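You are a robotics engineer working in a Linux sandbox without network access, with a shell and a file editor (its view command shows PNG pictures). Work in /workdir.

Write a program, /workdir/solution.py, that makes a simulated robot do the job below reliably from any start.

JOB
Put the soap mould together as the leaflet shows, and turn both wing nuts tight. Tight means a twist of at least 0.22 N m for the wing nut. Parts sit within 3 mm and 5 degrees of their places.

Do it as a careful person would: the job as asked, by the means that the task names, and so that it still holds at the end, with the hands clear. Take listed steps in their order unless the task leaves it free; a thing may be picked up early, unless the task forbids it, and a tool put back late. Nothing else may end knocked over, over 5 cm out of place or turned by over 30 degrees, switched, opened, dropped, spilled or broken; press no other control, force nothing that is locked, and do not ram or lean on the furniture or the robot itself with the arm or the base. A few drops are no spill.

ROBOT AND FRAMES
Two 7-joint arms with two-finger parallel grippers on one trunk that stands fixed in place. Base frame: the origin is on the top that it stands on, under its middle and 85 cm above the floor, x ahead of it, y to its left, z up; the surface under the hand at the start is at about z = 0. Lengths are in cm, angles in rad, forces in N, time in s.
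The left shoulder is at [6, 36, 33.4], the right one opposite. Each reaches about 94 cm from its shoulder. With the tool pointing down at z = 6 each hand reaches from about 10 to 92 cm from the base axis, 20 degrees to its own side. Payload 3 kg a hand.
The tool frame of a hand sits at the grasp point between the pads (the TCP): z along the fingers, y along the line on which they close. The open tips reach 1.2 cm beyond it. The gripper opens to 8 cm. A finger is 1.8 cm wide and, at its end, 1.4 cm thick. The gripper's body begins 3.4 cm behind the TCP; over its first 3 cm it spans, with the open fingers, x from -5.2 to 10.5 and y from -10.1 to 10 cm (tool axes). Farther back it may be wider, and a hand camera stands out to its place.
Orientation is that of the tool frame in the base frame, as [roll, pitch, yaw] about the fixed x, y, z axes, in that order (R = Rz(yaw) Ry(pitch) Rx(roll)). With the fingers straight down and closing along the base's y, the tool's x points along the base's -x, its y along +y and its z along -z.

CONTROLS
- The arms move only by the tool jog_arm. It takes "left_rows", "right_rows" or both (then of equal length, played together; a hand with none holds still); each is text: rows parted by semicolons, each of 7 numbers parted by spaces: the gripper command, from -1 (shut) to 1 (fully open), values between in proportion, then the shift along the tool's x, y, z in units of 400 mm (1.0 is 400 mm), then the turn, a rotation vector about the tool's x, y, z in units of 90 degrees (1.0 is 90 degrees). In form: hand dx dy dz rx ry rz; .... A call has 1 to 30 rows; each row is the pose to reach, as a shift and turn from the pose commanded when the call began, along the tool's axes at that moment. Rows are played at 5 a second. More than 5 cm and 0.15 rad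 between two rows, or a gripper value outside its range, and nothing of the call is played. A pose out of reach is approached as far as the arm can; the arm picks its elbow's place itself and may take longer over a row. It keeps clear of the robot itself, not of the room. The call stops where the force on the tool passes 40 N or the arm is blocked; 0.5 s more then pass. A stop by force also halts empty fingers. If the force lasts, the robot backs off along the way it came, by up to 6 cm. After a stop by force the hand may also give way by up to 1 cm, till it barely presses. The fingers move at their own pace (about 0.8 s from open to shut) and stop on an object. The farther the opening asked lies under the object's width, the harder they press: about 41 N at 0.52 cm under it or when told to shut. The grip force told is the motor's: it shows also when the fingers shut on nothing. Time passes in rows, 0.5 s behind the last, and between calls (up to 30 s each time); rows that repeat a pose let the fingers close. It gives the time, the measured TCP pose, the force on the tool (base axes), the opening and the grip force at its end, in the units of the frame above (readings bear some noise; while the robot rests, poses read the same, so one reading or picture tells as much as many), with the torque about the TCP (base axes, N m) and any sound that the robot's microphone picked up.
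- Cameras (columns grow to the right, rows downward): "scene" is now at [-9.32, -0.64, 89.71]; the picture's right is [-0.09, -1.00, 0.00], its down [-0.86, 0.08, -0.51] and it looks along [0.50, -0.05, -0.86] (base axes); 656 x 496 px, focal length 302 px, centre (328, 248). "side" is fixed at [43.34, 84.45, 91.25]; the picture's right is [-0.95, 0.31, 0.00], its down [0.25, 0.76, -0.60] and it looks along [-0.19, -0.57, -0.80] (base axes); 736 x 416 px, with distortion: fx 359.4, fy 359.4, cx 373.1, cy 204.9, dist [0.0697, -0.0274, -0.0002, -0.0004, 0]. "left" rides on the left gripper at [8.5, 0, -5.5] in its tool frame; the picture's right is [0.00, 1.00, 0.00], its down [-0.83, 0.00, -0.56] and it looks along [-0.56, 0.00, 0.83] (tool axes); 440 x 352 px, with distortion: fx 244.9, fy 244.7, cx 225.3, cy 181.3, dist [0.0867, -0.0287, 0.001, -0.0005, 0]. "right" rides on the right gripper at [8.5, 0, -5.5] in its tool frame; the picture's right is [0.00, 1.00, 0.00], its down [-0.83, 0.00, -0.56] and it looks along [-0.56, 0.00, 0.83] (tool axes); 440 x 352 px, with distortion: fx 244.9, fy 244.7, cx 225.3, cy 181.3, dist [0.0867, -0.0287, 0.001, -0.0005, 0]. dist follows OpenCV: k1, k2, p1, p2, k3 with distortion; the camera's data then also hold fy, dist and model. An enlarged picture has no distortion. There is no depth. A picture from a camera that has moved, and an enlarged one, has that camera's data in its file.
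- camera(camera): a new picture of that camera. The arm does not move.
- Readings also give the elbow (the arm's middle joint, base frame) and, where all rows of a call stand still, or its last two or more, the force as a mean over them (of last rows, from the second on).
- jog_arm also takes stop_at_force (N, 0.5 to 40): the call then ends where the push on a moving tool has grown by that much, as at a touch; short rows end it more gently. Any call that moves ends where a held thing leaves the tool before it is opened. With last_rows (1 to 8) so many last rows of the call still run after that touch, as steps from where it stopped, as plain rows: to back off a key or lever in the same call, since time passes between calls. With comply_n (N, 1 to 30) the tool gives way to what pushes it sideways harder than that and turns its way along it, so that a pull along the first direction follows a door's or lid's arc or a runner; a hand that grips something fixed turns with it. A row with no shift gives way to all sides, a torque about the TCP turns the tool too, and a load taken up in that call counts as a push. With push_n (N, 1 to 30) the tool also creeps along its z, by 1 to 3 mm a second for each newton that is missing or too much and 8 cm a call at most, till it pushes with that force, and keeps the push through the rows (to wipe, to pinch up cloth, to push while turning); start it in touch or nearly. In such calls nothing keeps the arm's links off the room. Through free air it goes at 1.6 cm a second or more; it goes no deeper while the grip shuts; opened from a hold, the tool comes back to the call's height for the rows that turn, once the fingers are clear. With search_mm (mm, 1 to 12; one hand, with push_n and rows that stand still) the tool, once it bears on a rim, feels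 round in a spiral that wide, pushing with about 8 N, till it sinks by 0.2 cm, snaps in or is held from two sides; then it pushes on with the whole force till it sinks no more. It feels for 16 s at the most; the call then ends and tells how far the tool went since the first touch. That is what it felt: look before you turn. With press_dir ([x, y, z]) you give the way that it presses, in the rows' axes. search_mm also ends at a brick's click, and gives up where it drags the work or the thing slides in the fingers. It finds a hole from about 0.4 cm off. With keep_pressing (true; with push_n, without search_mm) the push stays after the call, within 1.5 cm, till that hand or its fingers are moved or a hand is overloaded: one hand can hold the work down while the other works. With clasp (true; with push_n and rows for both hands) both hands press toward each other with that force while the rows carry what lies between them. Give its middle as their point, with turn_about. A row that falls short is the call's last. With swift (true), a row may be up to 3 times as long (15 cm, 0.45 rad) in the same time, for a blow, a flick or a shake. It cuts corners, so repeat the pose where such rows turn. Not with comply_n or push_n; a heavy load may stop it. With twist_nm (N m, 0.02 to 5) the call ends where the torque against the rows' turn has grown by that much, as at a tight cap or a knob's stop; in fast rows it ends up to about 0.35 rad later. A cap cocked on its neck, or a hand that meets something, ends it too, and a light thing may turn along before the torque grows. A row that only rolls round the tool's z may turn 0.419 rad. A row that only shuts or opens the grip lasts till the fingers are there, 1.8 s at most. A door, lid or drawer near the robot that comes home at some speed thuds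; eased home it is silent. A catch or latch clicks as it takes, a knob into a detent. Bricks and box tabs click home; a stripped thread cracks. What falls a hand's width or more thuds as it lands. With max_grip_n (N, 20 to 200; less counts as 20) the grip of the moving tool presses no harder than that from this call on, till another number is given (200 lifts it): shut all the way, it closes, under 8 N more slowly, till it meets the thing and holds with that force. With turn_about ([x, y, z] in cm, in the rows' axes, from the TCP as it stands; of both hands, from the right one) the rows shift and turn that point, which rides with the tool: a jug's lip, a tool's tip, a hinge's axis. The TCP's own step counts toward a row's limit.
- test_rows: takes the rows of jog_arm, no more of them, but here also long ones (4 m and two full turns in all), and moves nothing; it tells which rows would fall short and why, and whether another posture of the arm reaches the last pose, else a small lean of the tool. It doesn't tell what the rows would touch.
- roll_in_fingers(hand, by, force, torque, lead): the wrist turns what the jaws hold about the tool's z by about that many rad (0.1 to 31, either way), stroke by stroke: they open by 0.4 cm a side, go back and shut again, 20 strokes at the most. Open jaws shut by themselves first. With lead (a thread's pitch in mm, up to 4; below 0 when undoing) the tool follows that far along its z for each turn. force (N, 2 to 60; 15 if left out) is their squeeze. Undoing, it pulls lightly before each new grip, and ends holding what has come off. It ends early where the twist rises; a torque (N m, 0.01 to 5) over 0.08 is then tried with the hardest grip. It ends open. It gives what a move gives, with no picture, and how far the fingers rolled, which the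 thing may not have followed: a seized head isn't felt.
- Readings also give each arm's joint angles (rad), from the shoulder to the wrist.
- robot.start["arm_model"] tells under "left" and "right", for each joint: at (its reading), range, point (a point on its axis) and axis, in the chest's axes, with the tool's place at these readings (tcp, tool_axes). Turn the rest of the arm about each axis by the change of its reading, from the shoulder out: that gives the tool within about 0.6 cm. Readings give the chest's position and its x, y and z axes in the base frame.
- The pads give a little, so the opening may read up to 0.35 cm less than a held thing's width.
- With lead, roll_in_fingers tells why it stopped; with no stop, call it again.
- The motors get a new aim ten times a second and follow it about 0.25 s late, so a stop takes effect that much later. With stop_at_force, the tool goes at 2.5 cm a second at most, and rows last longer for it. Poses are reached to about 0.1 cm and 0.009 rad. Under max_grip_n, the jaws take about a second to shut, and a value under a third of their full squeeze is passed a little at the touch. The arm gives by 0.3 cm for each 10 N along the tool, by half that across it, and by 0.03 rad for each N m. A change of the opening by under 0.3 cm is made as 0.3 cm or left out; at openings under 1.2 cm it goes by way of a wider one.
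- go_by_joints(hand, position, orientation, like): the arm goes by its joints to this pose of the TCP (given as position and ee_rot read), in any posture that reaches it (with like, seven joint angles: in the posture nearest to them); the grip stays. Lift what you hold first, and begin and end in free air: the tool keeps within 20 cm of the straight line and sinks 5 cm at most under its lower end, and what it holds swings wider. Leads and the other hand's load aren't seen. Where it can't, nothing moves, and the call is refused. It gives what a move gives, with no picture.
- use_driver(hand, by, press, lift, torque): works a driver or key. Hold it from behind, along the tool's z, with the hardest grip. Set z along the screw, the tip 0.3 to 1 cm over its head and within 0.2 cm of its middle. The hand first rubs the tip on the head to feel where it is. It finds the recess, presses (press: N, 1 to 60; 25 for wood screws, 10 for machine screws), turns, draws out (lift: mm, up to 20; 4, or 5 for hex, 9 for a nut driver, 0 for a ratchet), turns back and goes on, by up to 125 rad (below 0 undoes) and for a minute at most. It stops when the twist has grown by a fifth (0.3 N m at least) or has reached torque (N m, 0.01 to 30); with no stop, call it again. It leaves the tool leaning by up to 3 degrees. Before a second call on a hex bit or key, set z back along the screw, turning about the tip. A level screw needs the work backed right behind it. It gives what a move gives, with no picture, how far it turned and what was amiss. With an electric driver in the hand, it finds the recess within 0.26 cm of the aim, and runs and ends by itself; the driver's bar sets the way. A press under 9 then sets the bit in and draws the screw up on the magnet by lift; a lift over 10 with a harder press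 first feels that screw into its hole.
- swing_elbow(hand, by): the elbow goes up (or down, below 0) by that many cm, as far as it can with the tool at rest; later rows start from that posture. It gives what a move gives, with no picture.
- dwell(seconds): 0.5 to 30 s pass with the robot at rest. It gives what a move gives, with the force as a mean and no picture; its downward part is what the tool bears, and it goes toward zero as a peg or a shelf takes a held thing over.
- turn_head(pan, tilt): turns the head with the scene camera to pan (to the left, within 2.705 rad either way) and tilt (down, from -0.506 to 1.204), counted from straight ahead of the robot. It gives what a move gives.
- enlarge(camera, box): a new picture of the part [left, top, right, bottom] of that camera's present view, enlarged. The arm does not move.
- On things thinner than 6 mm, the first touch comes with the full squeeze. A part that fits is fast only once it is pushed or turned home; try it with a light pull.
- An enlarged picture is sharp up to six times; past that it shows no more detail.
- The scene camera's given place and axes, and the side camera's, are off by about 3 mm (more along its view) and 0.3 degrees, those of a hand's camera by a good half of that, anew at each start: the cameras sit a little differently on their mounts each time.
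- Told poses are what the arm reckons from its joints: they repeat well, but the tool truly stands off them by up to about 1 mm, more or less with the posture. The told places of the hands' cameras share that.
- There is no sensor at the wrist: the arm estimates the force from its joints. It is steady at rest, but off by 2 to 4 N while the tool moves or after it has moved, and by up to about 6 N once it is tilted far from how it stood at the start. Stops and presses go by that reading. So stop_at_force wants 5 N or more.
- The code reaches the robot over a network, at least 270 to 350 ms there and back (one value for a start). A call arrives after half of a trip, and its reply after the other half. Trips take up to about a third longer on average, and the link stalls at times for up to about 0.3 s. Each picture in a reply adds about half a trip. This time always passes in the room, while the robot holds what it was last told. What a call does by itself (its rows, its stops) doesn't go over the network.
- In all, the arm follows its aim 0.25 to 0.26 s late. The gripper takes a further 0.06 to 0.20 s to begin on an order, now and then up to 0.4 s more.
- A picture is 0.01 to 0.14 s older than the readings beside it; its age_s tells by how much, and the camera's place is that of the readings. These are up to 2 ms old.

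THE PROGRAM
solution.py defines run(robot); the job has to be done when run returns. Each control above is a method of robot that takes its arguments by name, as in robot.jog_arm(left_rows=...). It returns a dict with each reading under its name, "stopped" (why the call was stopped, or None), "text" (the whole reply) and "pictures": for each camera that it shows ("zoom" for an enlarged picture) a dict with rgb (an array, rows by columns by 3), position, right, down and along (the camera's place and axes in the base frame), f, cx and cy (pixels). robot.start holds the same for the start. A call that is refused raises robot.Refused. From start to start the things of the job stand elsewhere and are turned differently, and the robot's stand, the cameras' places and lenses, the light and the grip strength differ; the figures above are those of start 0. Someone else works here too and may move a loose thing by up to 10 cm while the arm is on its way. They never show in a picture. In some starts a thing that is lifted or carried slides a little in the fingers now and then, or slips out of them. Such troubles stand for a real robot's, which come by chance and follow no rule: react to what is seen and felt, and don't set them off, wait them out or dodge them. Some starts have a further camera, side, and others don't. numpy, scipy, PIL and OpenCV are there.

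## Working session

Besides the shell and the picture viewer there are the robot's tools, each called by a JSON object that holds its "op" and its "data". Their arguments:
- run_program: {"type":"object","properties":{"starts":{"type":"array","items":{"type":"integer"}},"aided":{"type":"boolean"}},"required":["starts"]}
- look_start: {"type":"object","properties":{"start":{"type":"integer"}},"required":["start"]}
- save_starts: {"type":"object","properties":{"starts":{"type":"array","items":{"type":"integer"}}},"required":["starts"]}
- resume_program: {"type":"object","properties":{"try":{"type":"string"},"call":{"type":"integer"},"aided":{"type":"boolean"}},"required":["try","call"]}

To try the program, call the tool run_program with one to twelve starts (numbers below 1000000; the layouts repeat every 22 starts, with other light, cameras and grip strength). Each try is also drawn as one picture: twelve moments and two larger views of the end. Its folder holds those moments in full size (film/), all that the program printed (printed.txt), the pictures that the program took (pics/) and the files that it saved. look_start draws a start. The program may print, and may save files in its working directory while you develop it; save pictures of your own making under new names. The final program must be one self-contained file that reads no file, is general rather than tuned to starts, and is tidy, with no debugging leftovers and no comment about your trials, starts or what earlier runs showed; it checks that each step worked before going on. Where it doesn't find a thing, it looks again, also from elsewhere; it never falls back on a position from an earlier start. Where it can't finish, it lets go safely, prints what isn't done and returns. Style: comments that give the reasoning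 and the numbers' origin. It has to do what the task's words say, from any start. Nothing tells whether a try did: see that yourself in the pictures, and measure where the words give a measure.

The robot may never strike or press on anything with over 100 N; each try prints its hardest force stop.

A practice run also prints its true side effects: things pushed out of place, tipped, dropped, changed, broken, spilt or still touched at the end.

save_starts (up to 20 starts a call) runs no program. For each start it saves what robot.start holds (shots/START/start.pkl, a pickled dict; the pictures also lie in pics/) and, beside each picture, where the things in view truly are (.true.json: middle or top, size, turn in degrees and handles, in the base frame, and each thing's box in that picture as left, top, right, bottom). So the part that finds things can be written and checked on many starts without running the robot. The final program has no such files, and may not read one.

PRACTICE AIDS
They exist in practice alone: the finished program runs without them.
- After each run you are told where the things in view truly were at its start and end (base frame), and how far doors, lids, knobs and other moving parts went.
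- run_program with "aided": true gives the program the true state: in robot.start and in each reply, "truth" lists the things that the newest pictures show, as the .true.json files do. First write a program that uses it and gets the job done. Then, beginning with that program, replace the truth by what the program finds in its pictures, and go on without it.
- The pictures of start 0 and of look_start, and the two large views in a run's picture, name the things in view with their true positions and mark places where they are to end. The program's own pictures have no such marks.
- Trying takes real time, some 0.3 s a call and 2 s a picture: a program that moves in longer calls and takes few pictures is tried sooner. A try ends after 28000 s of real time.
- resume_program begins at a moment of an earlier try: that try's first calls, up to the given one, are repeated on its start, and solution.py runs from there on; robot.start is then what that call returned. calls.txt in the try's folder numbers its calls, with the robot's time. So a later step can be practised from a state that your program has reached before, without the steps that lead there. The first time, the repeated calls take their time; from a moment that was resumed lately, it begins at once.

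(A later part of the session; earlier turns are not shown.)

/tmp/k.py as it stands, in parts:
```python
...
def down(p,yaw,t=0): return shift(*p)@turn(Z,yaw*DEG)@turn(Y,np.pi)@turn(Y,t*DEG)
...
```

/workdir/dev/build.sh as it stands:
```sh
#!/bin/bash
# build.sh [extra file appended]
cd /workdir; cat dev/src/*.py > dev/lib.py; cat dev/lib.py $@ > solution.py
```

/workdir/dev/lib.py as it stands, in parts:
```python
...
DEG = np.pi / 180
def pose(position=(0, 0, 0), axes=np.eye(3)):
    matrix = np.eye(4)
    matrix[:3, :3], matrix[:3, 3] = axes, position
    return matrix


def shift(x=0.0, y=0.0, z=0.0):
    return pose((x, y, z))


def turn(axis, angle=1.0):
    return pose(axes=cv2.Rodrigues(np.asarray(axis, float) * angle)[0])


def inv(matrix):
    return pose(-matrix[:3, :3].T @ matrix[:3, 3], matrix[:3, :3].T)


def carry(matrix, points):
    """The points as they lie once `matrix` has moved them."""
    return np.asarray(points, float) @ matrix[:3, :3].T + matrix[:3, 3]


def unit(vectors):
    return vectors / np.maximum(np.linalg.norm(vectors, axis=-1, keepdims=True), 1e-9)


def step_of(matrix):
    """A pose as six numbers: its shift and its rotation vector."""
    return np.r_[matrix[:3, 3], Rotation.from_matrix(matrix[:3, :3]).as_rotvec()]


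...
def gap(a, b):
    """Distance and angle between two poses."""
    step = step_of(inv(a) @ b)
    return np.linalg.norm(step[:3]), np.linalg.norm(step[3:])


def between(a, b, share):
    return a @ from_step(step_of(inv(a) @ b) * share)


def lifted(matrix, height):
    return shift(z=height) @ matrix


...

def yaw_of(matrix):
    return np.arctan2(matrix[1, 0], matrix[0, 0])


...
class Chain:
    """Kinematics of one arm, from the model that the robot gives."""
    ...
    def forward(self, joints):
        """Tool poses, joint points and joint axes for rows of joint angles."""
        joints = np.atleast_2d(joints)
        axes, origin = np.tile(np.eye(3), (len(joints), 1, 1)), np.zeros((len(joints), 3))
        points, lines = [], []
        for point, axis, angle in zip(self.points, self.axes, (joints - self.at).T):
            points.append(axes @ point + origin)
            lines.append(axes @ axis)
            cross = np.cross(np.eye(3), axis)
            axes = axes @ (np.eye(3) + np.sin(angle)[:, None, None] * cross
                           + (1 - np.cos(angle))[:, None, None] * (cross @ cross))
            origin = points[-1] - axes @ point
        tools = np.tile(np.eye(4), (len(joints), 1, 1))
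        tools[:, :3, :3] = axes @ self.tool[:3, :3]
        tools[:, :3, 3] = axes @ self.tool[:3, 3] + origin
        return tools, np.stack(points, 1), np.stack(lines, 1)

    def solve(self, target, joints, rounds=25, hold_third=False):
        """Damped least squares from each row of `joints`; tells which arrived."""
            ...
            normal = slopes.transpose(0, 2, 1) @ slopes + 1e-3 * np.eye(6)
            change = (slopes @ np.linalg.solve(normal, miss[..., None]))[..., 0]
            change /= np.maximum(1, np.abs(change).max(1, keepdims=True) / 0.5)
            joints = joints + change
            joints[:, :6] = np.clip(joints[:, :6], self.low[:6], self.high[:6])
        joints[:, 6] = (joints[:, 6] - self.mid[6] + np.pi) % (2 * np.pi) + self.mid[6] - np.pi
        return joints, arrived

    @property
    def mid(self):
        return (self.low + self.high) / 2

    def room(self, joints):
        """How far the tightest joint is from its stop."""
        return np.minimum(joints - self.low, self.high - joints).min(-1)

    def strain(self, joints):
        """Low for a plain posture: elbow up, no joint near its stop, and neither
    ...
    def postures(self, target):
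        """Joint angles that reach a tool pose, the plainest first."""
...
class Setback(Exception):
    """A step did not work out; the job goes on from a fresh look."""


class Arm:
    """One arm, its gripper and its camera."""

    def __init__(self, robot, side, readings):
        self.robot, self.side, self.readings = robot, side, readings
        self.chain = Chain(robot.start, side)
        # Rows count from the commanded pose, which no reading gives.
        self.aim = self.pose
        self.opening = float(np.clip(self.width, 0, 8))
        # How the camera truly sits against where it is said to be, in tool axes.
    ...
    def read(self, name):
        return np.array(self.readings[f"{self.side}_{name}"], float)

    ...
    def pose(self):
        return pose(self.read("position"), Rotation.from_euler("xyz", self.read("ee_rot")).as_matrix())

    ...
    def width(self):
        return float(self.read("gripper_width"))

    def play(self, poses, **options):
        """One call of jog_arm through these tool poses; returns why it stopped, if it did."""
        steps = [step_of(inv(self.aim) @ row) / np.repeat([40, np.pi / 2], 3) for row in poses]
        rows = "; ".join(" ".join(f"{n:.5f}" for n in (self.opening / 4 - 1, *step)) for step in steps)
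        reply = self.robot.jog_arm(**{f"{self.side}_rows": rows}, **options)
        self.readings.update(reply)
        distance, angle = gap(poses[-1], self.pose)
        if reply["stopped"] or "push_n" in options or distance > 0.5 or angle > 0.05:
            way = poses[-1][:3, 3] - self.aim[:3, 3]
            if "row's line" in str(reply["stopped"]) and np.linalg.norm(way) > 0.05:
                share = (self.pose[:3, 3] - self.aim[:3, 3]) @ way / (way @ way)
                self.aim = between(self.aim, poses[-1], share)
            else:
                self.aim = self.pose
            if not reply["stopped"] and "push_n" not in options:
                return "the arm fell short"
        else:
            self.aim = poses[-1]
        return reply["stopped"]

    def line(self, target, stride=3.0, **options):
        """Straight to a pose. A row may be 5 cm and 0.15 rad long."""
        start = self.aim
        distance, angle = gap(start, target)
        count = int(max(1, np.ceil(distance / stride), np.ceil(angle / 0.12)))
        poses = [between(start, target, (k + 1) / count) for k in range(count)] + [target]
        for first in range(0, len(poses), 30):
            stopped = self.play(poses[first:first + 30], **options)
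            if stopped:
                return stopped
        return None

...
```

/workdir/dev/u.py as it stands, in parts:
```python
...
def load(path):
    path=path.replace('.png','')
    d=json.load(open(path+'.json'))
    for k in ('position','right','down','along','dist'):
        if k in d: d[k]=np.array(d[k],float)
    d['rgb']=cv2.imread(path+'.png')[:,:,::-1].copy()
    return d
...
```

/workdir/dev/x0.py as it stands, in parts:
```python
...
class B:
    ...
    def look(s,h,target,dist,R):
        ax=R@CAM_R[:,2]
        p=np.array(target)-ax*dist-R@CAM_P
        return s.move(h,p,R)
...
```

View /tmp/a.png

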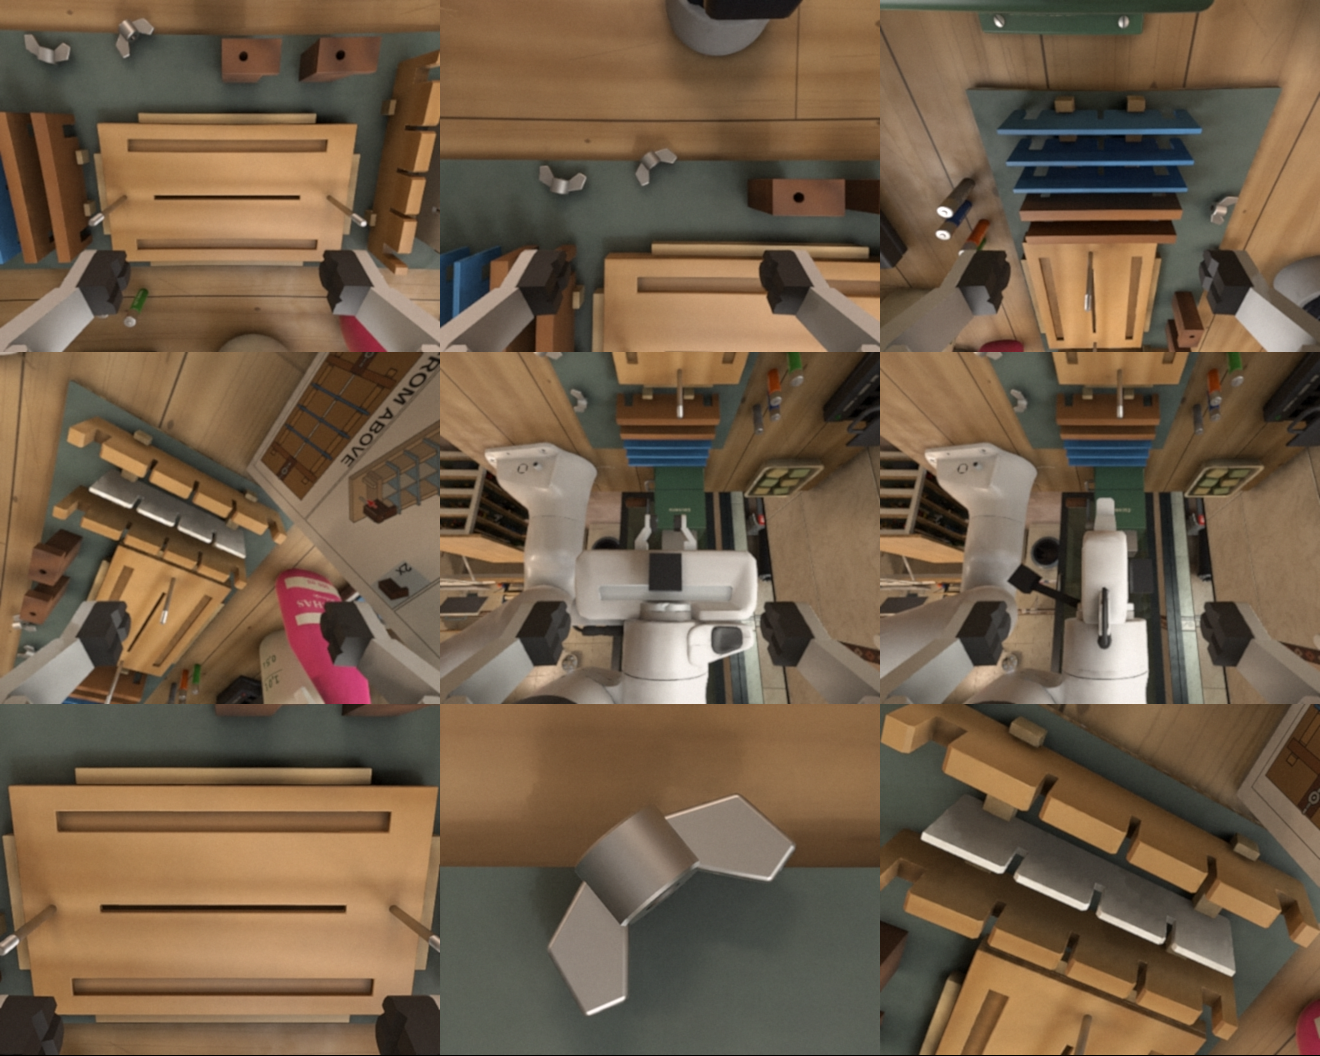

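```bash
cd /workdir && python - <<'EOF'
import pickle,numpy as np,sys
sys.path.insert(0,'dev')
from lib import *
np.set_printoptions(suppress=True,precision=2,linewidth=170)
for s in range(0,22):
    st=pickle.load(open(f'shots/{s}/start.pkl','rb'))
    out=[]
    for side in ('left','right'):
        a=Arm(None,side,st) if False else None
        T=pose(st[side+'_position'],Rotation.from_euler('xyz',st[side+'_ee_rot']).as_matrix())
        p=st['pictures'][side]
        C=inv(T)@pose(p['position'],np.c_[p['right'],p['down'],p['along']])
        out+=[C[:3,3],C[:3,2],round(p['f']),p['rgb'].shape[:2]]
    print(s,*out, np.array(st['left_position']).round(0),np.array(st['right_position']).round(0))
print(st['pictures']['left'].keys())
EOF
```

```text
0 [ 8.52  0.04 -5.4 ] [-0.56 -0.    0.83] 245 (352, 440) [ 8.45 -0.01 -5.53] [-0.56 -0.    0.83] 245 (352, 440) [56. 20. 32.] [ 53. -23.  26.]
1 [ 8.56  0.05 -5.41] [-0.56  0.    0.83] 245 (352, 440) [ 8.47 -0.01 -5.51] [-0.56 -0.    0.83] 245 (352, 440) [56.  5. 25.] [ 39. -37.  32.]
2 [ 8.5  -0.08 -5.44] [-0.56  0.    0.83] 245 (352, 440) [ 8.52 -0.01 -5.49] [-0.56  0.    0.83] 245 (352, 440) [52. 23. 26.] [ 47. -21.  31.]
3 [ 8.42  0.01 -5.43] [-0.56  0.    0.83] 245 (352, 440) [ 8.52 -0.03 -5.47] [-0.56  0.    0.83] 245 (352, 440) [51. 13. 31.] [ 51. -30.  29.]
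4 [ 8.45  0.03 -5.42] [-0.56 -0.    0.83] 245 (352, 440) [ 8.53 -0.03 -5.5 ] [-0.56  0.    0.83] 245 (352, 440) [56.  6. 33.] [ 52. -31.  27.]
5 [ 8.45  0.08 -5.4 ] [-0.56 -0.    0.83] 245 (352, 440) [ 8.47 -0.02 -5.49] [-0.56 -0.    0.83] 245 (352, 440) [65. 22. 25.] [ 55. -32.  26.]
6 [ 8.45  0.   -5.4 ] [-0.56 -0.    0.83] 245 (352, 440) [ 8.53 -0.05 -5.5 ] [-0.56 -0.    0.83] 245 (352, 440) [52. 27. 33.] [ 51. -24.  36.]
7 [ 8.55 -0.06 -5.4 ] [-0.56  0.    0.83] 245 (352, 440) [ 8.5   0.06 -5.48] [-0.56 -0.    0.83] 245 (352, 440) [55.  4. 30.] [ 48. -47.  30.]
8 [ 8.56 -0.07 -5.38] [-0.56  0.    0.83] 245 (352, 440) [ 8.53  0.03 -5.47] [-0.56  0.    0.83] 245 (352, 440) [60. 25. 29.] [ 60. -20.  33.]
9 [ 8.5 -0.1 -5.4] [-0.56 -0.    0.83] 245 (352, 440) [ 8.56  0.   -5.48] [-0.56 -0.    0.83] 245 (352, 440) [63. 17. 26.] [ 49. -31.  33.]
10 [ 8.45  0.02 -5.42] [-0.56  0.    0.83] 245 (352, 440) [ 8.51 -0.06 -5.52] [-0.56  0.    0.83] 245 (352, 440) [56.  6. 29.] [ 51. -46.  26.]
11 [ 8.54 -0.   -5.44] [-0.56  0.    0.83] 245 (352, 440) [ 8.48  0.07 -5.49] [-0.56  0.    0.83] 245 (352, 440) [64. 24. 33.] [ 51. -18.  35.]
12 [ 8.43  0.03 -5.42] [-0.56 -0.    0.83] 245 (352, 440) [ 8.52 -0.02 -5.5 ] [-0.56 -0.    0.83] 245 (352, 440) [57. 13. 27.] [ 49. -42.  27.]
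13 [ 8.56 -0.07 -5.43] [-0.56  0.    0.83] 245 (352, 440) [ 8.55  0.05 -5.47] [-0.56 -0.    0.83] 245 (352, 440) [62. 11. 26.] [ 57. -36.  26.]
14 [ 8.52 -0.1  -5.39] [-0.56  0.    0.83] 245 (352, 440) [ 8.57 -0.01 -5.49] [-0.56  0.    0.83] 245 (352, 440) [54. 13. 28.] [ 54. -32.  31.]
15 [ 8.48 -0.09 -5.43] [-0.56 -0.    0.83] 245 (352, 440) [ 8.57  0.02 -5.47] [-0.56 -0.    0.83] 245 (352, 440) [68. 17. 30.] [ 44. -20.  25.]
16 [ 8.57  0.08 -5.41] [-0.56 -0.    0.83] 245 (352, 440) [ 8.48  0.04 -5.47] [-0.56 -0.    0.83] 245 (352, 440) [60. 30. 27.] [ 44. -21.  34.]
17 [ 8.45 -0.07 -5.39] [-0.56  0.    0.83] 245 (352, 440) [ 8.54 -0.   -5.5 ] [-0.56  0.    0.83] 245 (352, 440) [63. 22. 29.] [ 47. -34.  32.]
18 [ 8.47  0.04 -5.4 ] [-0.56 -0.    0.83] 245 (352, 440) [ 8.5  -0.06 -5.48] [-0.56 -0.    0.83] 245 (352, 440) [62. 21. 32.] [ 53. -33.  30.]
19 [ 8.45  0.04 -5.41] [-0.56 -0.    0.83] 245 (352, 440) [ 8.5  -0.06 -5.52] [-0.56 -0.    0.83] 245 (352, 440) [51. 18. 35.] [ 45. -27.  25.]
20 [ 8.58 -0.   -5.43] [-0.56 -0.    0.83] 245 (352, 440) [ 8.5   0.04 -5.52] [-0.56 -0.    0.83] 245 (352, 440) [56. 37. 28.] [ 55. -14.  32.]
21 [ 8.52 -0.05 -5.41] [-0.56 -0.    0.83] 245 (352, 440) [ 8.53 -0.02 -5.48] [-0.56 -0.    0.83] 245 (352, 440) [57.  6. 35.] [ 47. -48.  28.]
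dict_keys(['position', 'right', 'down', 'along', 'f', 'cx', 'cy', 'fy', 'dist', 'model', 'age_s', 'rgb'])
```

```bash
cd /workdir && cat > dev/src/20_shapes.py <<'EOF'
# ----------------------------------------------------------------------------
# Shapes
# ----------------------------------------------------------------------------

def box(xs, ys, zs):
    """A box, as the matrix that maps the cube from -1 to 1 onto it."""
    low, high = np.array([sorted(xs), sorted(ys), sorted(zs)], float).T
    return pose((low + high) / 2, np.diag((high - low) / 2))


def clearance(moving, fixed, far=4.0):
    """For each set of boxes in `moving`, its least gap to the boxes `fixed`, at most `far`.

    Two boxes are apart by at least the widest gap along a face's normal or across
    two of their edges (the separating axis theorem).
    """
    boxes = moving.reshape(-1, 4, 4)
    spans = [np.abs(each[:, :3, :3]).sum(2) for each in (boxes, fixed)]
    rough = np.abs(boxes[:, None, :3, 3] - fixed[:, :3, 3]) - spans[0][:, None] - spans[1]
    mine, theirs = np.nonzero(rough.max(2) < far)
    a, b = (each[:, :3, :3].transpose(0, 2, 1) for each in (boxes[mine], fixed[theirs]))
    across = np.cross(unit(a)[:, :, None], unit(b)[:, None]).reshape(-1, 9, 3) + 1e-6 * Z
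    ways = unit(np.concatenate([a, b, across], 1))
    offset = (boxes[mine, :3, 3] - fixed[theirs, :3, 3])[..., None]
    extent = np.abs(ways @ np.concatenate([a, b], 1).transpose(0, 2, 1)).sum(2)
    gaps = np.full(len(boxes), far)
    np.minimum.at(gaps, mine, (np.abs(ways @ offset)[..., 0] - extent).max(1))
    return gaps.reshape(moving.shape[:-2]).min(-1)


def prism(outline, axis, low, high):
    """A convex outline drawn out along an axis, as the corners of its two ends."""
    return np.array([np.insert(np.array(outline, float), axis, end, axis=1) for end in (low, high)])


def slab(xs, ys, zs):
    return prism([(xs[0], ys[0]), (xs[1], ys[0]), (xs[1], ys[1]), (xs[0], ys[1])], 2, *zs)


def rod(radius, low, high, y=0.0):
    angles = np.arange(24) * np.pi / 12
    return prism(np.c_[radius * np.cos(angles), y + radius * np.sin(angles)], 2, low, high)


def spread(length, spacing):
    """Shares of a length, about `spacing` apart and clear of its ends."""
    count = max(1, round(length / spacing))
    return (np.arange(count) + 0.5) / count


class Shape:
    """A thing made of convex prisms, with points sown along its edges and over its faces."""

    def __init__(self, prisms, spacing, holes=(), boxes=None):
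        self.corners = np.concatenate([each.reshape(-1, 3) for each in prisms])
        self.low, self.high = self.corners.min(0), self.corners.max(0)
        self.middle = (self.low + self.high) / 2
        self.size = np.linalg.norm(self.high - self.low)
        self.boxes = np.array([box(*zip(self.low, self.high))] if boxes is None else boxes)
        planes = [self._planes(each) for each in prisms]
        self.planes = np.concatenate(planes)
        self.firsts = np.cumsum([0] + [len(each) for each in planes[:-1]])

        edges = np.concatenate([self._edges(each, spacing) for each in prisms])
        points, ways, faces, smooth = edges[:, :3], edges[:, 3:6], edges[:, 6:9], edges[:, 12] > 0
        # Where prisms join flush there is no edge: the material fills half the way round, or all.
        angles = (np.arange(24)[:, None, None] + 0.5) * np.pi / 12
        ring = points + 0.02 * (np.cos(angles) * faces + np.sin(angles) * np.cross(ways, faces))
        filled = self.holds(ring).sum(0)
        keep = np.where(smooth, filled < 14, (np.abs(filled - 12) > 1) & (filled < 23))
        edges[filled > 13, 6:12] = 0  # a hollow edge is never an outline
        rims = [self._edges(each, spacing) for each in holes]
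        rims = [np.c_[rim[:, :6], np.zeros((len(rim), 7))][rim[:, 12] == 0] for rim in rims]
        edges = np.concatenate([edges[keep]] + rims)
        self.points, self.ways, self.smooth = edges[:, :3], edges[:, 3:6], edges[:, 12] > 0
        self.faces = edges[:, 6:12].reshape(-1, 2, 3)

        spots = np.concatenate([self._spots(each, plane, 2 * spacing) for each, plane in zip(prisms, planes)])
        self.spots = spots[~self.holds(spots)]

    @staticmethod
    def _planes(corners):
        """Outward normals and offsets: first of the sides, then of the two ends."""
        axis = unit(corners[1, 0] - corners[0, 0])
        normals = np.r_[unit(np.cross(np.roll(corners[0], -1, 0) - corners[0], axis)), [-axis, axis]]
        anchors = np.r_[corners[0], corners[:, 0]]
        normals *= np.sign(((anchors - corners.mean((0, 1))) * normals).sum(1))[:, None]
        return np.c_[normals, -(normals * anchors).sum(1)]

    @classmethod
    def _edges(cls, corners, spacing):
        """Rows of: point, way, the normals of the two faces, whether it only stands for a curve."""
        normals, count = cls._planes(corners)[:, :3], corners.shape[1]
        lines = [(corners[0, k], corners[1, k], k, (k - 1) % count, count > 12) for k in range(count)]
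        lines += [(corners[end, k], corners[end, (k + 1) % count], k, count + end, False)
                  for k in range(count) for end in (0, 1)]
        return np.array([np.r_[a + share * (b - a), unit(b - a), normals[one], normals[other], smooth]
                         for a, b, one, other, smooth in lines if count > 12 or np.linalg.norm(b - a) > 0.3
                         for share in spread(np.linalg.norm(b - a), spacing)])

    @staticmethod
    def _spots(corners, planes, spacing):
        """Points just off the faces."""
        count = corners.shape[1]
        spots = [end.mean(0) + share * (corner - end.mean(0)) + 0.01 * plane[:3]
                 for end, plane in zip(corners, planes[count:])
                 for corner in end[::1 + count // 8] for share in (0.3, 0.65)]
        for k in range(0, count, 1 + count // 12):
            along, up = corners[0, (k + 1) % count] - corners[0, k], corners[1, k] - corners[0, k]
            spots += [corners[0, k] + a * along + b * up + 0.01 * planes[k, :3]
                      for a in spread(np.linalg.norm(along), spacing) for b in spread(np.linalg.norm(up), spacing)]
        return np.array(spots)

    def holds(self, points):
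        depth = points @ self.planes[:, :3].T + self.planes[:, 3]
        return (np.maximum.reduceat(depth, self.firsts, axis=-1) < 0).any(-1)

    def hides(self, points, eye):
        """Which points the shape hides from an eye, all in its own frame."""
        points = points + 0.03 * unit(eye - points)
        start = points @ self.planes[:, :3].T + self.planes[:, 3]
        rate = (eye - points) @ self.planes[:, :3].T + 1e-12
        share = -start / rate
        enter = np.maximum.reduceat(np.where(rate < 0, share, 0), self.firsts, axis=-1)
        leave = np.minimum.reduceat(np.where(rate > 0, share, 1), self.firsts, axis=-1)
        return (np.maximum(enter, 0) < np.minimum(leave, 1)).any(-1)


def board(length, thickness, height, notches, upward):
    """A board standing on z = 0 along x; `notches` gives the middle and width of each."""
    depth, bevel = 2.25, 0.15
    stops = [-length / 2] + [x + side * width / 2 for x, width in notches for side in (-1, 1)] + [length / 2]
    outlines = [[(-length / 2, 0), (length / 2, 0), (length / 2, height - depth), (-length / 2, height - depth)]]
    for left, right in zip(stops[::2], stops[1::2]):
        outlines.append([(left, height - depth), (right, height - depth)]
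                        + ([(right, height - bevel), (right - bevel, height)] if right < stops[-1] else [(right, height)])
                        + ([(left + bevel, height), (left, height - bevel)] if left > stops[0] else [(left, height)]))
    return Shape([prism([(x, z if upward else height - z) for x, z in outline], 1, -thickness / 2, thickness / 2)
                  for outline in outlines], 0.5)


# The kit, as measured in enlarged pictures. Every part stands on z = 0 as it does in the mould.
THIN, THICK = 0.52, 1.32  # widths of the notches and grooves: 0.12 over the boards
BOARD_TOP, GROOVE_FLOOR, BASE_TOP, MOULD_TOP = 0.9, 2.1, 2.7, 7.1
SIDE_X, END_Y, CELL_Y, STUD_Y = 5.8, 8.9, 4.25, 11.45
STUD_TOP, THREAD_TOP, BLOCK_TOP, PITCH = 9.6, 8.7, 8.1, 0.1

CELL_NOTCHES = [(-CELL_Y, THIN), (0, THIN), (CELL_Y, THIN)]
WING = np.array([(0.74, 0.3), (1.87, 0.7), (2.07, 1.85), (1.45, 2.05), (0.7, 1.2)])
SHAPES = {
    "side": board(21, 1.2, 5, [(-END_Y, THICK), *CELL_NOTCHES, (END_Y, THICK)], True),
    "long divider": board(16.3, 0.4, 5, CELL_NOTCHES, True),
    "end": board(15, 1.2, 4.4, [(-SIDE_X, THICK), (SIDE_X, THICK)], False),
    "cross divider": board(15, 0.4, 4.4, [(-SIDE_X, THICK), (0, THIN), (SIDE_X, THICK)], False),
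    "clamp block": Shape([slab((-1.8, 1.8), (-1.3, 1.3), (0, 5.4)), slab((1.8, 3.1), (-1.3, 1.3), (4.4, 5.4))],
                         0.3, holes=[rod(0.39, 0, 5.4)],
                         boxes=[box((-1.8, 1.8), (-1.3, 1.3), (0, 5.4)), box((1.8, 3.1), (-1.3, 1.3), (4.4, 5.4))]),
    "wing nut": Shape([rod(0.8, 0, 1.2), prism(WING, 1, -0.175, 0.175), prism(WING * (-1, 1), 1, -0.175, 0.175)],
                      0.17, holes=[rod(0.3, 0, 1.2)],
                      boxes=[box((-0.8, 0.8), (-0.8, 0.8), (0, 1.2)), box((-2.07, 2.07), (-0.18, 0.18), (0.4, 2.05))]),
}


def base_shape():
    """The base with its grooves and studs. Its frame, on the table under the base's middle with
    y through the studs and x away from the robot, is the frame of the mould."""
    strips = [(-8, -SIDE_X - THICK / 2, 0), (-SIDE_X - THICK / 2, -SIDE_X + THICK / 2, 10.56),
              (-SIDE_X + THICK / 2, -THIN / 2, 0)]
    strips += [(-THIN / 2, THIN / 2, 8.21)] + [(-high, -low, groove) for low, high, groove in strips]
    prisms = [slab((-8, 8), (-13.4, 13.4), (BOARD_TOP, GROOVE_FLOOR))]
    for low, high, groove in strips:
        prisms += [slab((low, high), ys, (GROOVE_FLOOR, BASE_TOP))
                   for ys in ([(-13.4, -groove), (groove, 13.4)] if groove else [(-13.4, 13.4)])]
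    prisms += [rod(0.3, BASE_TOP, STUD_TOP, y) for y in (-STUD_Y, STUD_Y)]
    studs = [box((-0.3, 0.3), (y - 0.3, y + 0.3), (BASE_TOP, STUD_TOP)) for y in (-STUD_Y, STUD_Y)]
    return Shape(prisms, 0.6, boxes=[box((-8, 8), (-13.4, 13.4), (0, BASE_TOP))] + studs)


BASE = base_shape()


EOF
dev/build.sh && python - <<'EOF'
import sys,time; sys.path.insert(0,'/workdir/dev')
t=time.time()
from lib import *
print(time.time()-t)
for k,s in list(SHAPES.items())+[('base',BASE)]: print(k,len(s.points),s.smooth.sum(),len(s.spots),len(s.planes))
EOF
```

```text
0.5860016345977783
side 356 0 232 52
long divider 238 0 160 36
end 216 0 129 28
cross divider 222 0 160 36
clamp block 238 0 220 12
wing nut 366 158 114 40
base 1396 576 454 118
```

```bash
cd /workdir && python - <<'EOF'
import re
s=open('dev/src/40_chain.py').read()
s=s.replace('''    @property
    def mid(self):''','''    def limbs(self, joints):
        """Boxes round the upper arm and the forearm. Both bulge along a joint's axis."""
        _, points, lines = self.forward(joints)
        boxes = np.tile(np.eye(4), (len(points), 2, 1, 1))
        for limb, (first, last, hinge) in enumerate([(1, 3, 1), (3, 5, 5)]):
            span = points[:, last] - points[:, first]
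            third = unit(np.cross(span, lines[:, hinge]))
            boxes[:, limb, :3] = np.stack([span / 2 + 6 * unit(span), 12 * unit(np.cross(third, span)),
                                           7 * third, points[:, first] + span / 2], 2)
        return boxes

    @property
    def mid(self):''')
open('dev/src/40_chain.py','w').write(s)
s=open('dev/src/10_geometry.py').read()
s=s.replace('''def yaw_of(matrix):''','''def from_above(position, yaw, tilt=0.0):
    """The tool pointing down. At no yaw its camera is on the robot's side; tilt raises the camera."""
    return pose(position) @ turn(Z, yaw) @ turn(Y, np.pi + tilt)


def yaw_of(matrix):''')
open('dev/src/10_geometry.py','w').write(s)
EOF
cat > dev/src/25_bench.py <<'EOF'
# ----------------------------------------------------------------------------
# What takes up room
# ----------------------------------------------------------------------------

# In the frame of the mould: the board that the base is cleated to, and the bars of its two racks.
BOARD = box((-16.7, 9.8), (-30.2, 27.8), (0, BOARD_TOP))
FIXTURE = np.array(
    [BOARD, box((-9.1, 9.1), (-9.2, 9.2), (0, 2.3)), box((-4.8, 4.8), (-14.5, 14.5), (0, 2.3))]
    + [box((x - 0.7, x + 0.7), (16.2, 27.2), (0, 2.4)) for x in (-9.95, 3.05)]
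    + [box((x - 0.7, x + 0.7), (-29.8, -15.2), (0, 2.4)) for x in (-4.6, 1.7)])
# What stands round the board, each with about 0.5 cm to spare.
SURROUNDINGS = np.array([
    box((-4.8, 7.5), (-47, -35.6), (0, 22)), box((-12.5, -4), (-45, -37.5), (0, 16)),  # flaker, its crank
    box((0.5, 40), (28, 75), (0, 7)), box((4, 40), (28, 75), (0, 14)),  # leaflet, leaning back
    box((7.5, 40), (28, 75), (0, 20)), box((10.5, 40), (28, 75), (0, 32)),
    box((10.9, 22), (13, 22), (0, 24.5)), box((18.5, 40), (-8, 28), (0, 26.5)),  # spray bottles
    box((11.5, 40), (-47, 28), (0, 7)), box((-25, 1), (38, 75), (0, 8)),  # small things
    box((30, 40), (-90, 90), (0, 70))])  # wall
# In the robot's frame: the table, and the mast of the head.
STAND = np.array([box((-20, 80), (-100, 100), (-9, 0)),
                  box((-6, 5.8), (-5.8, 5.8), (0, 5)), box((-16, 3.5), (-4, 4), (0, 100))])

# The hand in the tool's frame: body, cable box, camera and its stalk, wrist.
CAMERA = pose((8.5, 0, -5.5), unit(np.array([(0, 1, 0), (-0.83, 0, -0.56), (-0.56, 0, 0.83)])).T)
HAND = [box((-2.3, 2.3), (-10.3, 10.3), (-11, -3.3)), box((-5.5, -2), (-2.1, 2.1), (-8.3, -4)),
        CAMERA @ box((-2.2, 2.2), (-1.75, 1.75), (-2.5, 0.4)), box((2, 8), (-1.5, 1.5), (-10.5, -6.5)),
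        box((-5, 5), (-9.5, 9.5), (-27, -11))]
# A finger flares behind its pad: half width, thickness and stretch along z of each piece.
FINGER = [(0.9, 1.4, (-0.4, 1.2)), (0.95, 1.85, (-1.0, -0.4)), (1.1, 2.7, (-3.3, -1.0))]


def hand_boxes(opening):
    return np.array([box((-wide, wide), (side * opening / 2, side * (opening / 2 + thick)), zs)
                     for wide, thick, zs in FINGER for side in (-1, 1)] + HAND)


class Part:
    """One part of the kit and where it was last known to be."""

    def __init__(self, kind, where):
        self.kind, self.shape, self.pose = kind, SHAPES[kind], where
        self.seat = None  # its place in the mould, once it is there

    @property
    def boxes(self):
        return self.pose @ self.shape.boxes

    @property
    def middle(self):
        return carry(self.pose, self.shape.middle)


class Bench:
    """The mould's frame and the parts found so far."""

    def __init__(self):
        self.frame = None
        self.parts = []

    def boxes(self, without=()):
        if self.frame is None:
            # Until the base is found, keep above everything that could stand on the table.
            return np.concatenate([STAND, [box((10, 80), (-75, 75), (0, 27))]])
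        return np.concatenate([STAND, self.frame @ np.concatenate([FIXTURE, SURROUNDINGS, BASE.boxes])]
                              + [part.boxes for part in self.parts if part not in without])

    def floor(self, points):
        """Height of the board or the table at some points."""
        inside = np.abs(carry(np.linalg.inv(self.frame @ BOARD), points)[..., :2]).max(-1) < 1
        return np.where(inside, BOARD_TOP, 0.0)


EOF
cat > dev/src/50_arm.py <<'EOF'
# ----------------------------------------------------------------------------
# Moving an arm
# ----------------------------------------------------------------------------

class Setback(Exception):
    """A step did not work out; the job goes on from a fresh look."""


class Arm:
    """One arm, its gripper and its camera."""

    def __init__(self, robot, side, readings, bench):
        self.robot, self.side, self.readings, self.bench = robot, side, readings, bench
        self.chain = Chain(robot.start, side)
        self.other = None
        # Rows count from the commanded pose, which no reading gives.
        self.aim = self.pose
        self.opening = float(np.clip(self.width, 0, 8))
        # The part in the fingers, and its pose in the tool's frame.
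        self.held, self.hold = None, None
        # How the camera truly sits against where it is said to be, in its own axes.
        self.mount = np.eye(4)
        x, y, _ = self.chain.shoulder
        self.column = np.array([box((x - 17, x + 7.8), (y - 10, y + 10), (0, 15)),
                                box((x - 7, x + 7), (y - 7, y + 7), (15, 25))])

    def read(self, name):
        return np.array(self.readings[f"{self.side}_{name}"], float)

    @property
    def pose(self):
        return pose(self.read("position"), Rotation.from_euler("xyz", self.read("ee_rot")).as_matrix())

    @property
    def joints(self):
        return self.read("joint angles")

    @property
    def width(self):
        return float(self.read("gripper_width"))

    # Room

    def boxes(self):
        """The hand and what it holds, in the tool's frame."""
        hand = hand_boxes(self.width)
        return np.concatenate([hand, self.hold @ self.held.shape.boxes]) if self.held else hand

    def obstacles(self, without=()):
        """What the hand has to keep off. The other arm counts as it stands now."""
        other = self.other
        return np.concatenate([self.bench.boxes((*without, self.held, other.held)), self.column, other.column,
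                               other.chain.limbs(other.joints)[0], other.pose @ other.boxes()])

    def forearm_room(self, joints):
        other = self.other
        return clearance(self.chain.limbs(joints)[:, 1:],
                         np.concatenate([self.bench.boxes((self.held, other.held)), other.column]))

    def posture(self, target, near=None):
        """The best joint angles for a pose and what they cost, or (None, inf)."""
        joints = self.chain.postures(target)
        joints = joints[self.forearm_room(joints) > 1.5] if len(joints) else joints
        if not len(joints):
            return None, np.inf
        cost = self.chain.strain(joints)
        if near is not None:
            cost += 0.1 * np.abs(joints - near).sum(1)
        return joints[cost.argmin()], cost.min()

    # Straight moves

    def play(self, poses, **options):
        """One call of jog_arm through these tool poses; returns why it stopped, if it did."""
        steps = [step_of(inv(self.aim) @ row) / np.repeat([40, np.pi / 2], 3) for row in poses]
        rows = "; ".join(" ".join(f"{n:.5f}" for n in (self.opening / 4 - 1, *step)) for step in steps)
        reply = self.robot.jog_arm(**{f"{self.side}_rows": rows}, **options)
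        self.readings.update(reply)
        distance, angle = gap(poses[-1], self.pose)
        if reply["stopped"] or "push_n" in options or distance > 0.6 or angle > 0.1:
            way = poses[-1][:3, 3] - self.aim[:3, 3]
            if "row's line" in str(reply["stopped"]) and np.linalg.norm(way) > 0.05:
                share = (self.pose[:3, 3] - self.aim[:3, 3]) @ way / (way @ way)
                self.aim = between(self.aim, poses[-1], share)
            else:
                self.aim = self.pose
            if not reply["stopped"] and "push_n" not in options:
                return "the arm fell short"
        else:
            self.aim = poses[-1]
        return reply["stopped"]

    def line(self, target, stride=3.0, **options):
        """Straight to a pose. A row may be 5 cm and 0.15 rad long."""
        start = self.aim
        distance, angle = gap(start, target)
        count = int(max(1, np.ceil(distance / stride), np.ceil(angle / 0.12)))
        poses = [between(start, target, (k + 1) / count) for k in range(count)] + [target]
        for first in range(0, len(poses), 30):
            stopped = self.play(poses[first:first + 30], **options)
            if stopped:
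                return stopped
        return None

    def grip(self, opening):
        self.opening = float(np.clip(opening, 0, 8))
        self.play([self.aim] * 2)

    # Moves by the joints

    def route(self, target, joints):
        """Stops on a clear way to a posture, or None. Between stops the joints turn evenly."""
        boxes, obstacles = self.boxes(), self.obstacles()
        shares = np.linspace(0, 1, 25)[:, None]

        def clear(a, b):
            path = a + shares * (b - a)
            tools = self.chain.forward(path)[0]
            gaps = clearance(tools[:, None] @ boxes, obstacles)
            # 2 cm all the way, but for the ends where these are nearer to things themselves.
            wanted = np.minimum(2.0, np.minimum(gaps[0] + 4 * shares[:, 0], gaps[-1] + 4 * shares[::-1, 0]) - 0.3)
            sinks = min(tools[0, 2, 3], tools[-1, 2, 3]) - tools[:, 2, 3].min()
            strays = np.linalg.norm(tools[:, :3, 3] - (1 - shares) * tools[0, :3, 3] - shares * tools[-1, :3, 3], axis=1)
            return (gaps >= wanted).all() and sinks < 4 and strays.max() < 18 and self.forearm_room(path).min() > 1

        def over(stop, height):
            higher = lifted(stop[0], height)
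            found, arrived = self.chain.solve(higher, stop[1])
            return [(higher, found[0])] if arrived[0] and np.abs(found[0] - stop[1]).max() < 1.2 else []

        first, last = (self.pose, self.joints), (target, joints)
        for leave, arrive, halve in sorted(itertools.product((0, 6, 14, 26), (0, 6, 14, 26), (0, 9)), key=sum):
            stops = [first] + (over(first, leave) if leave else [])
            ending = (over(last, arrive) if arrive else []) + [last]
            if halve:
                middle = (stops[-1][1] + ending[0][1]) / 2
                stops += over((self.chain.forward(middle)[0][0], middle), 4)
            stops += ending
            if all(clear(a[1], b[1]) for a, b in zip(stops, stops[1:])):
                return stops[1:]
        return None

    def travel(self, target, joints=None):
        """Through free air to a pose."""
        if joints is None:
            joints = self.posture(target, self.joints)[0]
        stops = None if joints is None else self.route(target, joints)
        if stops is None:
            raise Setback(f"the {self.side} arm has no clear way")
        for stop, like in stops:
            try:
                reply = self.robot.go_by_joints(
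                    hand=self.side, position=stop[:3, 3].tolist(), like=like.tolist(),
                    orientation=Rotation.from_matrix(stop[:3, :3]).as_euler("xyz").tolist())
            except self.robot.Refused as refusal:
                raise Setback(f"the {self.side} arm could not go: {refusal}") from refusal
            self.readings.update(reply)
            if reply["stopped"] or gap(stop, self.pose)[0] > 1:
                self.aim = self.pose
                raise Setback(f"the {self.side} arm was stopped on its way: {reply['stopped']}")
            self.aim = stop

    def park(self):
        """Out to its own side, high over the table and out of the other arm's way."""
        x, y, _ = self.chain.shoulder
        spot = from_above((x + 26, y + 26 * np.sign(y), 42), 0)
        if gap(spot, self.pose)[0] > 1:
            self.travel(spot)


EOF
cat > dev/src/30_vision.py <<'EOF'
# ----------------------------------------------------------------------------
# Pictures
# ----------------------------------------------------------------------------

class Picture:
    """An enlarged picture of a hand's camera; these have no distortion."""

    def __init__(self, shot, mount, hand):
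        self.told = pose(shot["position"], Rotation.from_matrix(
            np.c_[shot["right"], shot["down"], shot["along"]]).as_matrix())
        self.camera = self.told @ mount
        self.focal, self.centre = shot["f"], np.array([shot["cx"], shot["cy"]]) - 0.5
        self.rgb = np.asarray(shot["rgb"], np.float32)
        self.size = np.array(self.rgb.shape[1::-1])
        self.hand = hand


EOF
dev/build.sh; python -c "
import sys; sys.path.insert(0,'dev')
import lib"
```

```text
(no output)
```

```bash
cd /workdir && cat > dev/src/55_eyes.py <<'EOF'
# ----------------------------------------------------------------------------
# Looking
# ----------------------------------------------------------------------------

def snap(arm, points=None):
    """A picture of the arm's camera, enlarged so that it just takes in the points."""
    lens = arm.robot.start["pictures"][arm.side]
    size = np.array(lens["rgb"].shape[1::-1], float)
    middle, half = size / 2, size / 2
    if points is not None:
        local = carry(inv(arm.pose @ CAMERA), points)
        pixels = np.clip(lens["f"] * local[:, :2] / np.maximum(local[:, 2:], 1) + (lens["cx"], lens["cy"]), 0, size)
        half = size / 2 * max((np.ptp(pixels, axis=0) / size).max(), 1 / 6)  # sharp up to six times
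        middle = np.clip((pixels.min(0) + pixels.max(0)) / 2, half, size - half)
    cut = np.r_[middle - half, middle + half].round().astype(int).tolist()
    shot = arm.robot.enlarge(camera=arm.side, box=cut)["pictures"]["zoom"]
    return Picture(shot, arm.mount, arm.pose @ hand_boxes(arm.width)[:6])


def around(point, radius):
    return point + radius * np.r_[np.eye(3), -np.eye(3)]


def go_look(arm, point, distance, unlike=(), yaw=None):
    """Brings the camera that far from a point, to see it from another side than the eyes `unlike`."""
    options = []
    for heading, tilt, aside in itertools.product(
            np.arange(12) * 30 * DEG if yaw is None else [yaw], (0, 17 * DEG), (0, -0.4, 0.4)):
        tool = from_above((0, 0, 0), heading, tilt)
        # The point lies a little above the picture's middle, clear of the fingers.
        tool[:3, 3] = point - carry(tool @ CAMERA, distance * unit(np.array([aside, -0.1, 1])))
        eye = carry(tool, CAMERA[:3, 3])
        parted = min([np.arccos(np.clip(unit(eye - point) @ unit(seen - point), -1, 1)) for seen in unlike] + [9])
        options.append((3 * max(0, 40 * DEG - parted) + 0.2 * abs(aside) + 0.1 * gap(tool, arm.aim)[1], tool, eye))
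    tools = np.array([tool for _, tool, _ in options])
    room = clearance(tools[:, None] @ arm.boxes(), arm.obstacles())
    others = [part for part in arm.bench.parts if np.linalg.norm(part.middle - point) > 1.5]
    ranked = []
    for (cost, tool, eye), free in zip(options, room):
        if free > 1.5:
            hidden = sum(part.shape.hides(carry(inv(part.pose), around(point, 0.8)), carry(inv(part.pose), eye)).mean()
                         for part in others)
            ranked.append((cost + 2 * hidden, tool))
    ranked.sort(key=lambda option: option[0])
    best = (np.inf, None, None)
    for cost, tool in ranked:
        if cost + 0.3 > best[0]:
            break
        joints, strain = arm.posture(tool, arm.joints)
        if cost + strain < best[0]:
            best = (cost + strain, tool, joints)
    if best[1] is None:
        raise Setback(f"the {arm.side} camera cannot get there")
    arm.travel(*best[1:])


def overlook(arm, eye, yaw=0.0):
    """Brings the camera to a place, looking straight down."""
    tool = from_above((0, 0, 0), yaw, np.arcsin(-CAMERA[0, 2]))
    tool[:3, 3] = eye - carry(tool, CAMERA[:3, 3])
    arm.travel(tool)


EOF
cat > dev/m.py <<'EOF'
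import pickle,time
def run(robot):
    t0=time.time()
    rd=dict(robot.start); bench=Bench()
    L,R=Arm(robot,'left',rd,bench),Arm(robot,'right',rd,bench); L.other,R.other=R,L
    data=[]; truths={}
    enl=robot.enlarge
    class Spy:
        start=robot.start; Refused=robot.Refused
        jog_arm=robot.jog_arm; go_by_joints=robot.go_by_joints
        def enlarge(self,**k):
            r=enl(**k); self.last=r; return r
    spy=Spy(); L.robot=R.robot=spy
    def shot(a,tag,pts=None):
        snap(a,pts); data.append((tag,a.side,spy.last['pictures']['zoom'],a.pose,a.width)); return spy.last
    for a in (L,R): a.line(shift(-8,0,max(4,38-a.aim[2,3]))@a.aim)
    L.park(); R.park()
    overlook(L,np.array([26,-3,50.]))
    truth=robot.camera(camera='left')['truth']
    shot(L,'over')
    for x in (17,35):
        for y in (-21,15): shot(L,'tile',np.array([(x-11,y-20,0),(x+11,y+20,0)]))
    base=[t for t in truth if t['name']=='mould base'][0]
    bench.frame=shift(*base['centre'][:2])
    names={'mould side':'side','mould end':'end'}
    loose=[]
    for t in truth:
        kind=names.get(t['name'],t['name'])
        if kind in SHAPES:
            p=Part(kind,np.eye(4)); p.pose=pose(t['centre'])@turn(Z,t['yaw']*DEG)@pose(-p.shape.middle); bench.parts.append(p)
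            rel=np.array(t['centre'])-bench.frame[:3,3]
            if kind=='wing nut' or (kind=='clamp block' and (abs(rel[0]+13.65)>.3 or rel[1]<1.5)) or (kind=='end' and (abs(rel[0]+1.45)>.3 or t['tilt']>0)): loose.append(p)
    print(len(bench.parts),[(p.kind,p.middle.round(1)) for p in loose])
    for p in loose:
        eyes=[]
        for k in range(2):
            try:
                go_look(L,p.middle,14+.85*p.shape.size,eyes); eyes.append(carry(L.pose,CAMERA[:3,3]))
                shot(L,('part',p.kind,p.middle),around(p.middle,p.shape.size/2+1.5))
            except Setback as e: print(e)
    if abs(L.chain.at[0]*1000)%1<2 and FULL:
      for a in (L,R):
        for yaw in (0,-90,90):
            try:
                go_look(a,carry(bench.frame,(0,0,2.7)),27,yaw=yaw*DEG); shot(a,'base',carry(bench.frame,BASE.corners*(1.15,1.1,.3)))
            except Setback as e: print(e)
        for at in ((-3.45,21.7,4),(-1.45,-22,4)):
            eyes=[]
            for k in range(2):
              try:
                go_look(a,carry(bench.frame,at),25,eyes); eyes.append(carry(a.pose,CAMERA[:3,3])); shot(a,'rack',around(carry(bench.frame,at),12))
              except Setback as e: print(e)
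        a.park()
    L.park()
    overlook(R,np.array([26,3,50.])); shot(R,'over')
    pickle.dump(dict(data=data,truth=truth,start={k:v for k,v in robot.start.items() if k!='pictures'}),open('data.pkl','wb'))
    print('real',time.time()-t0)
FULL=True
EOF
dev/build.sh dev/m.py
```

```text
(no output)
```

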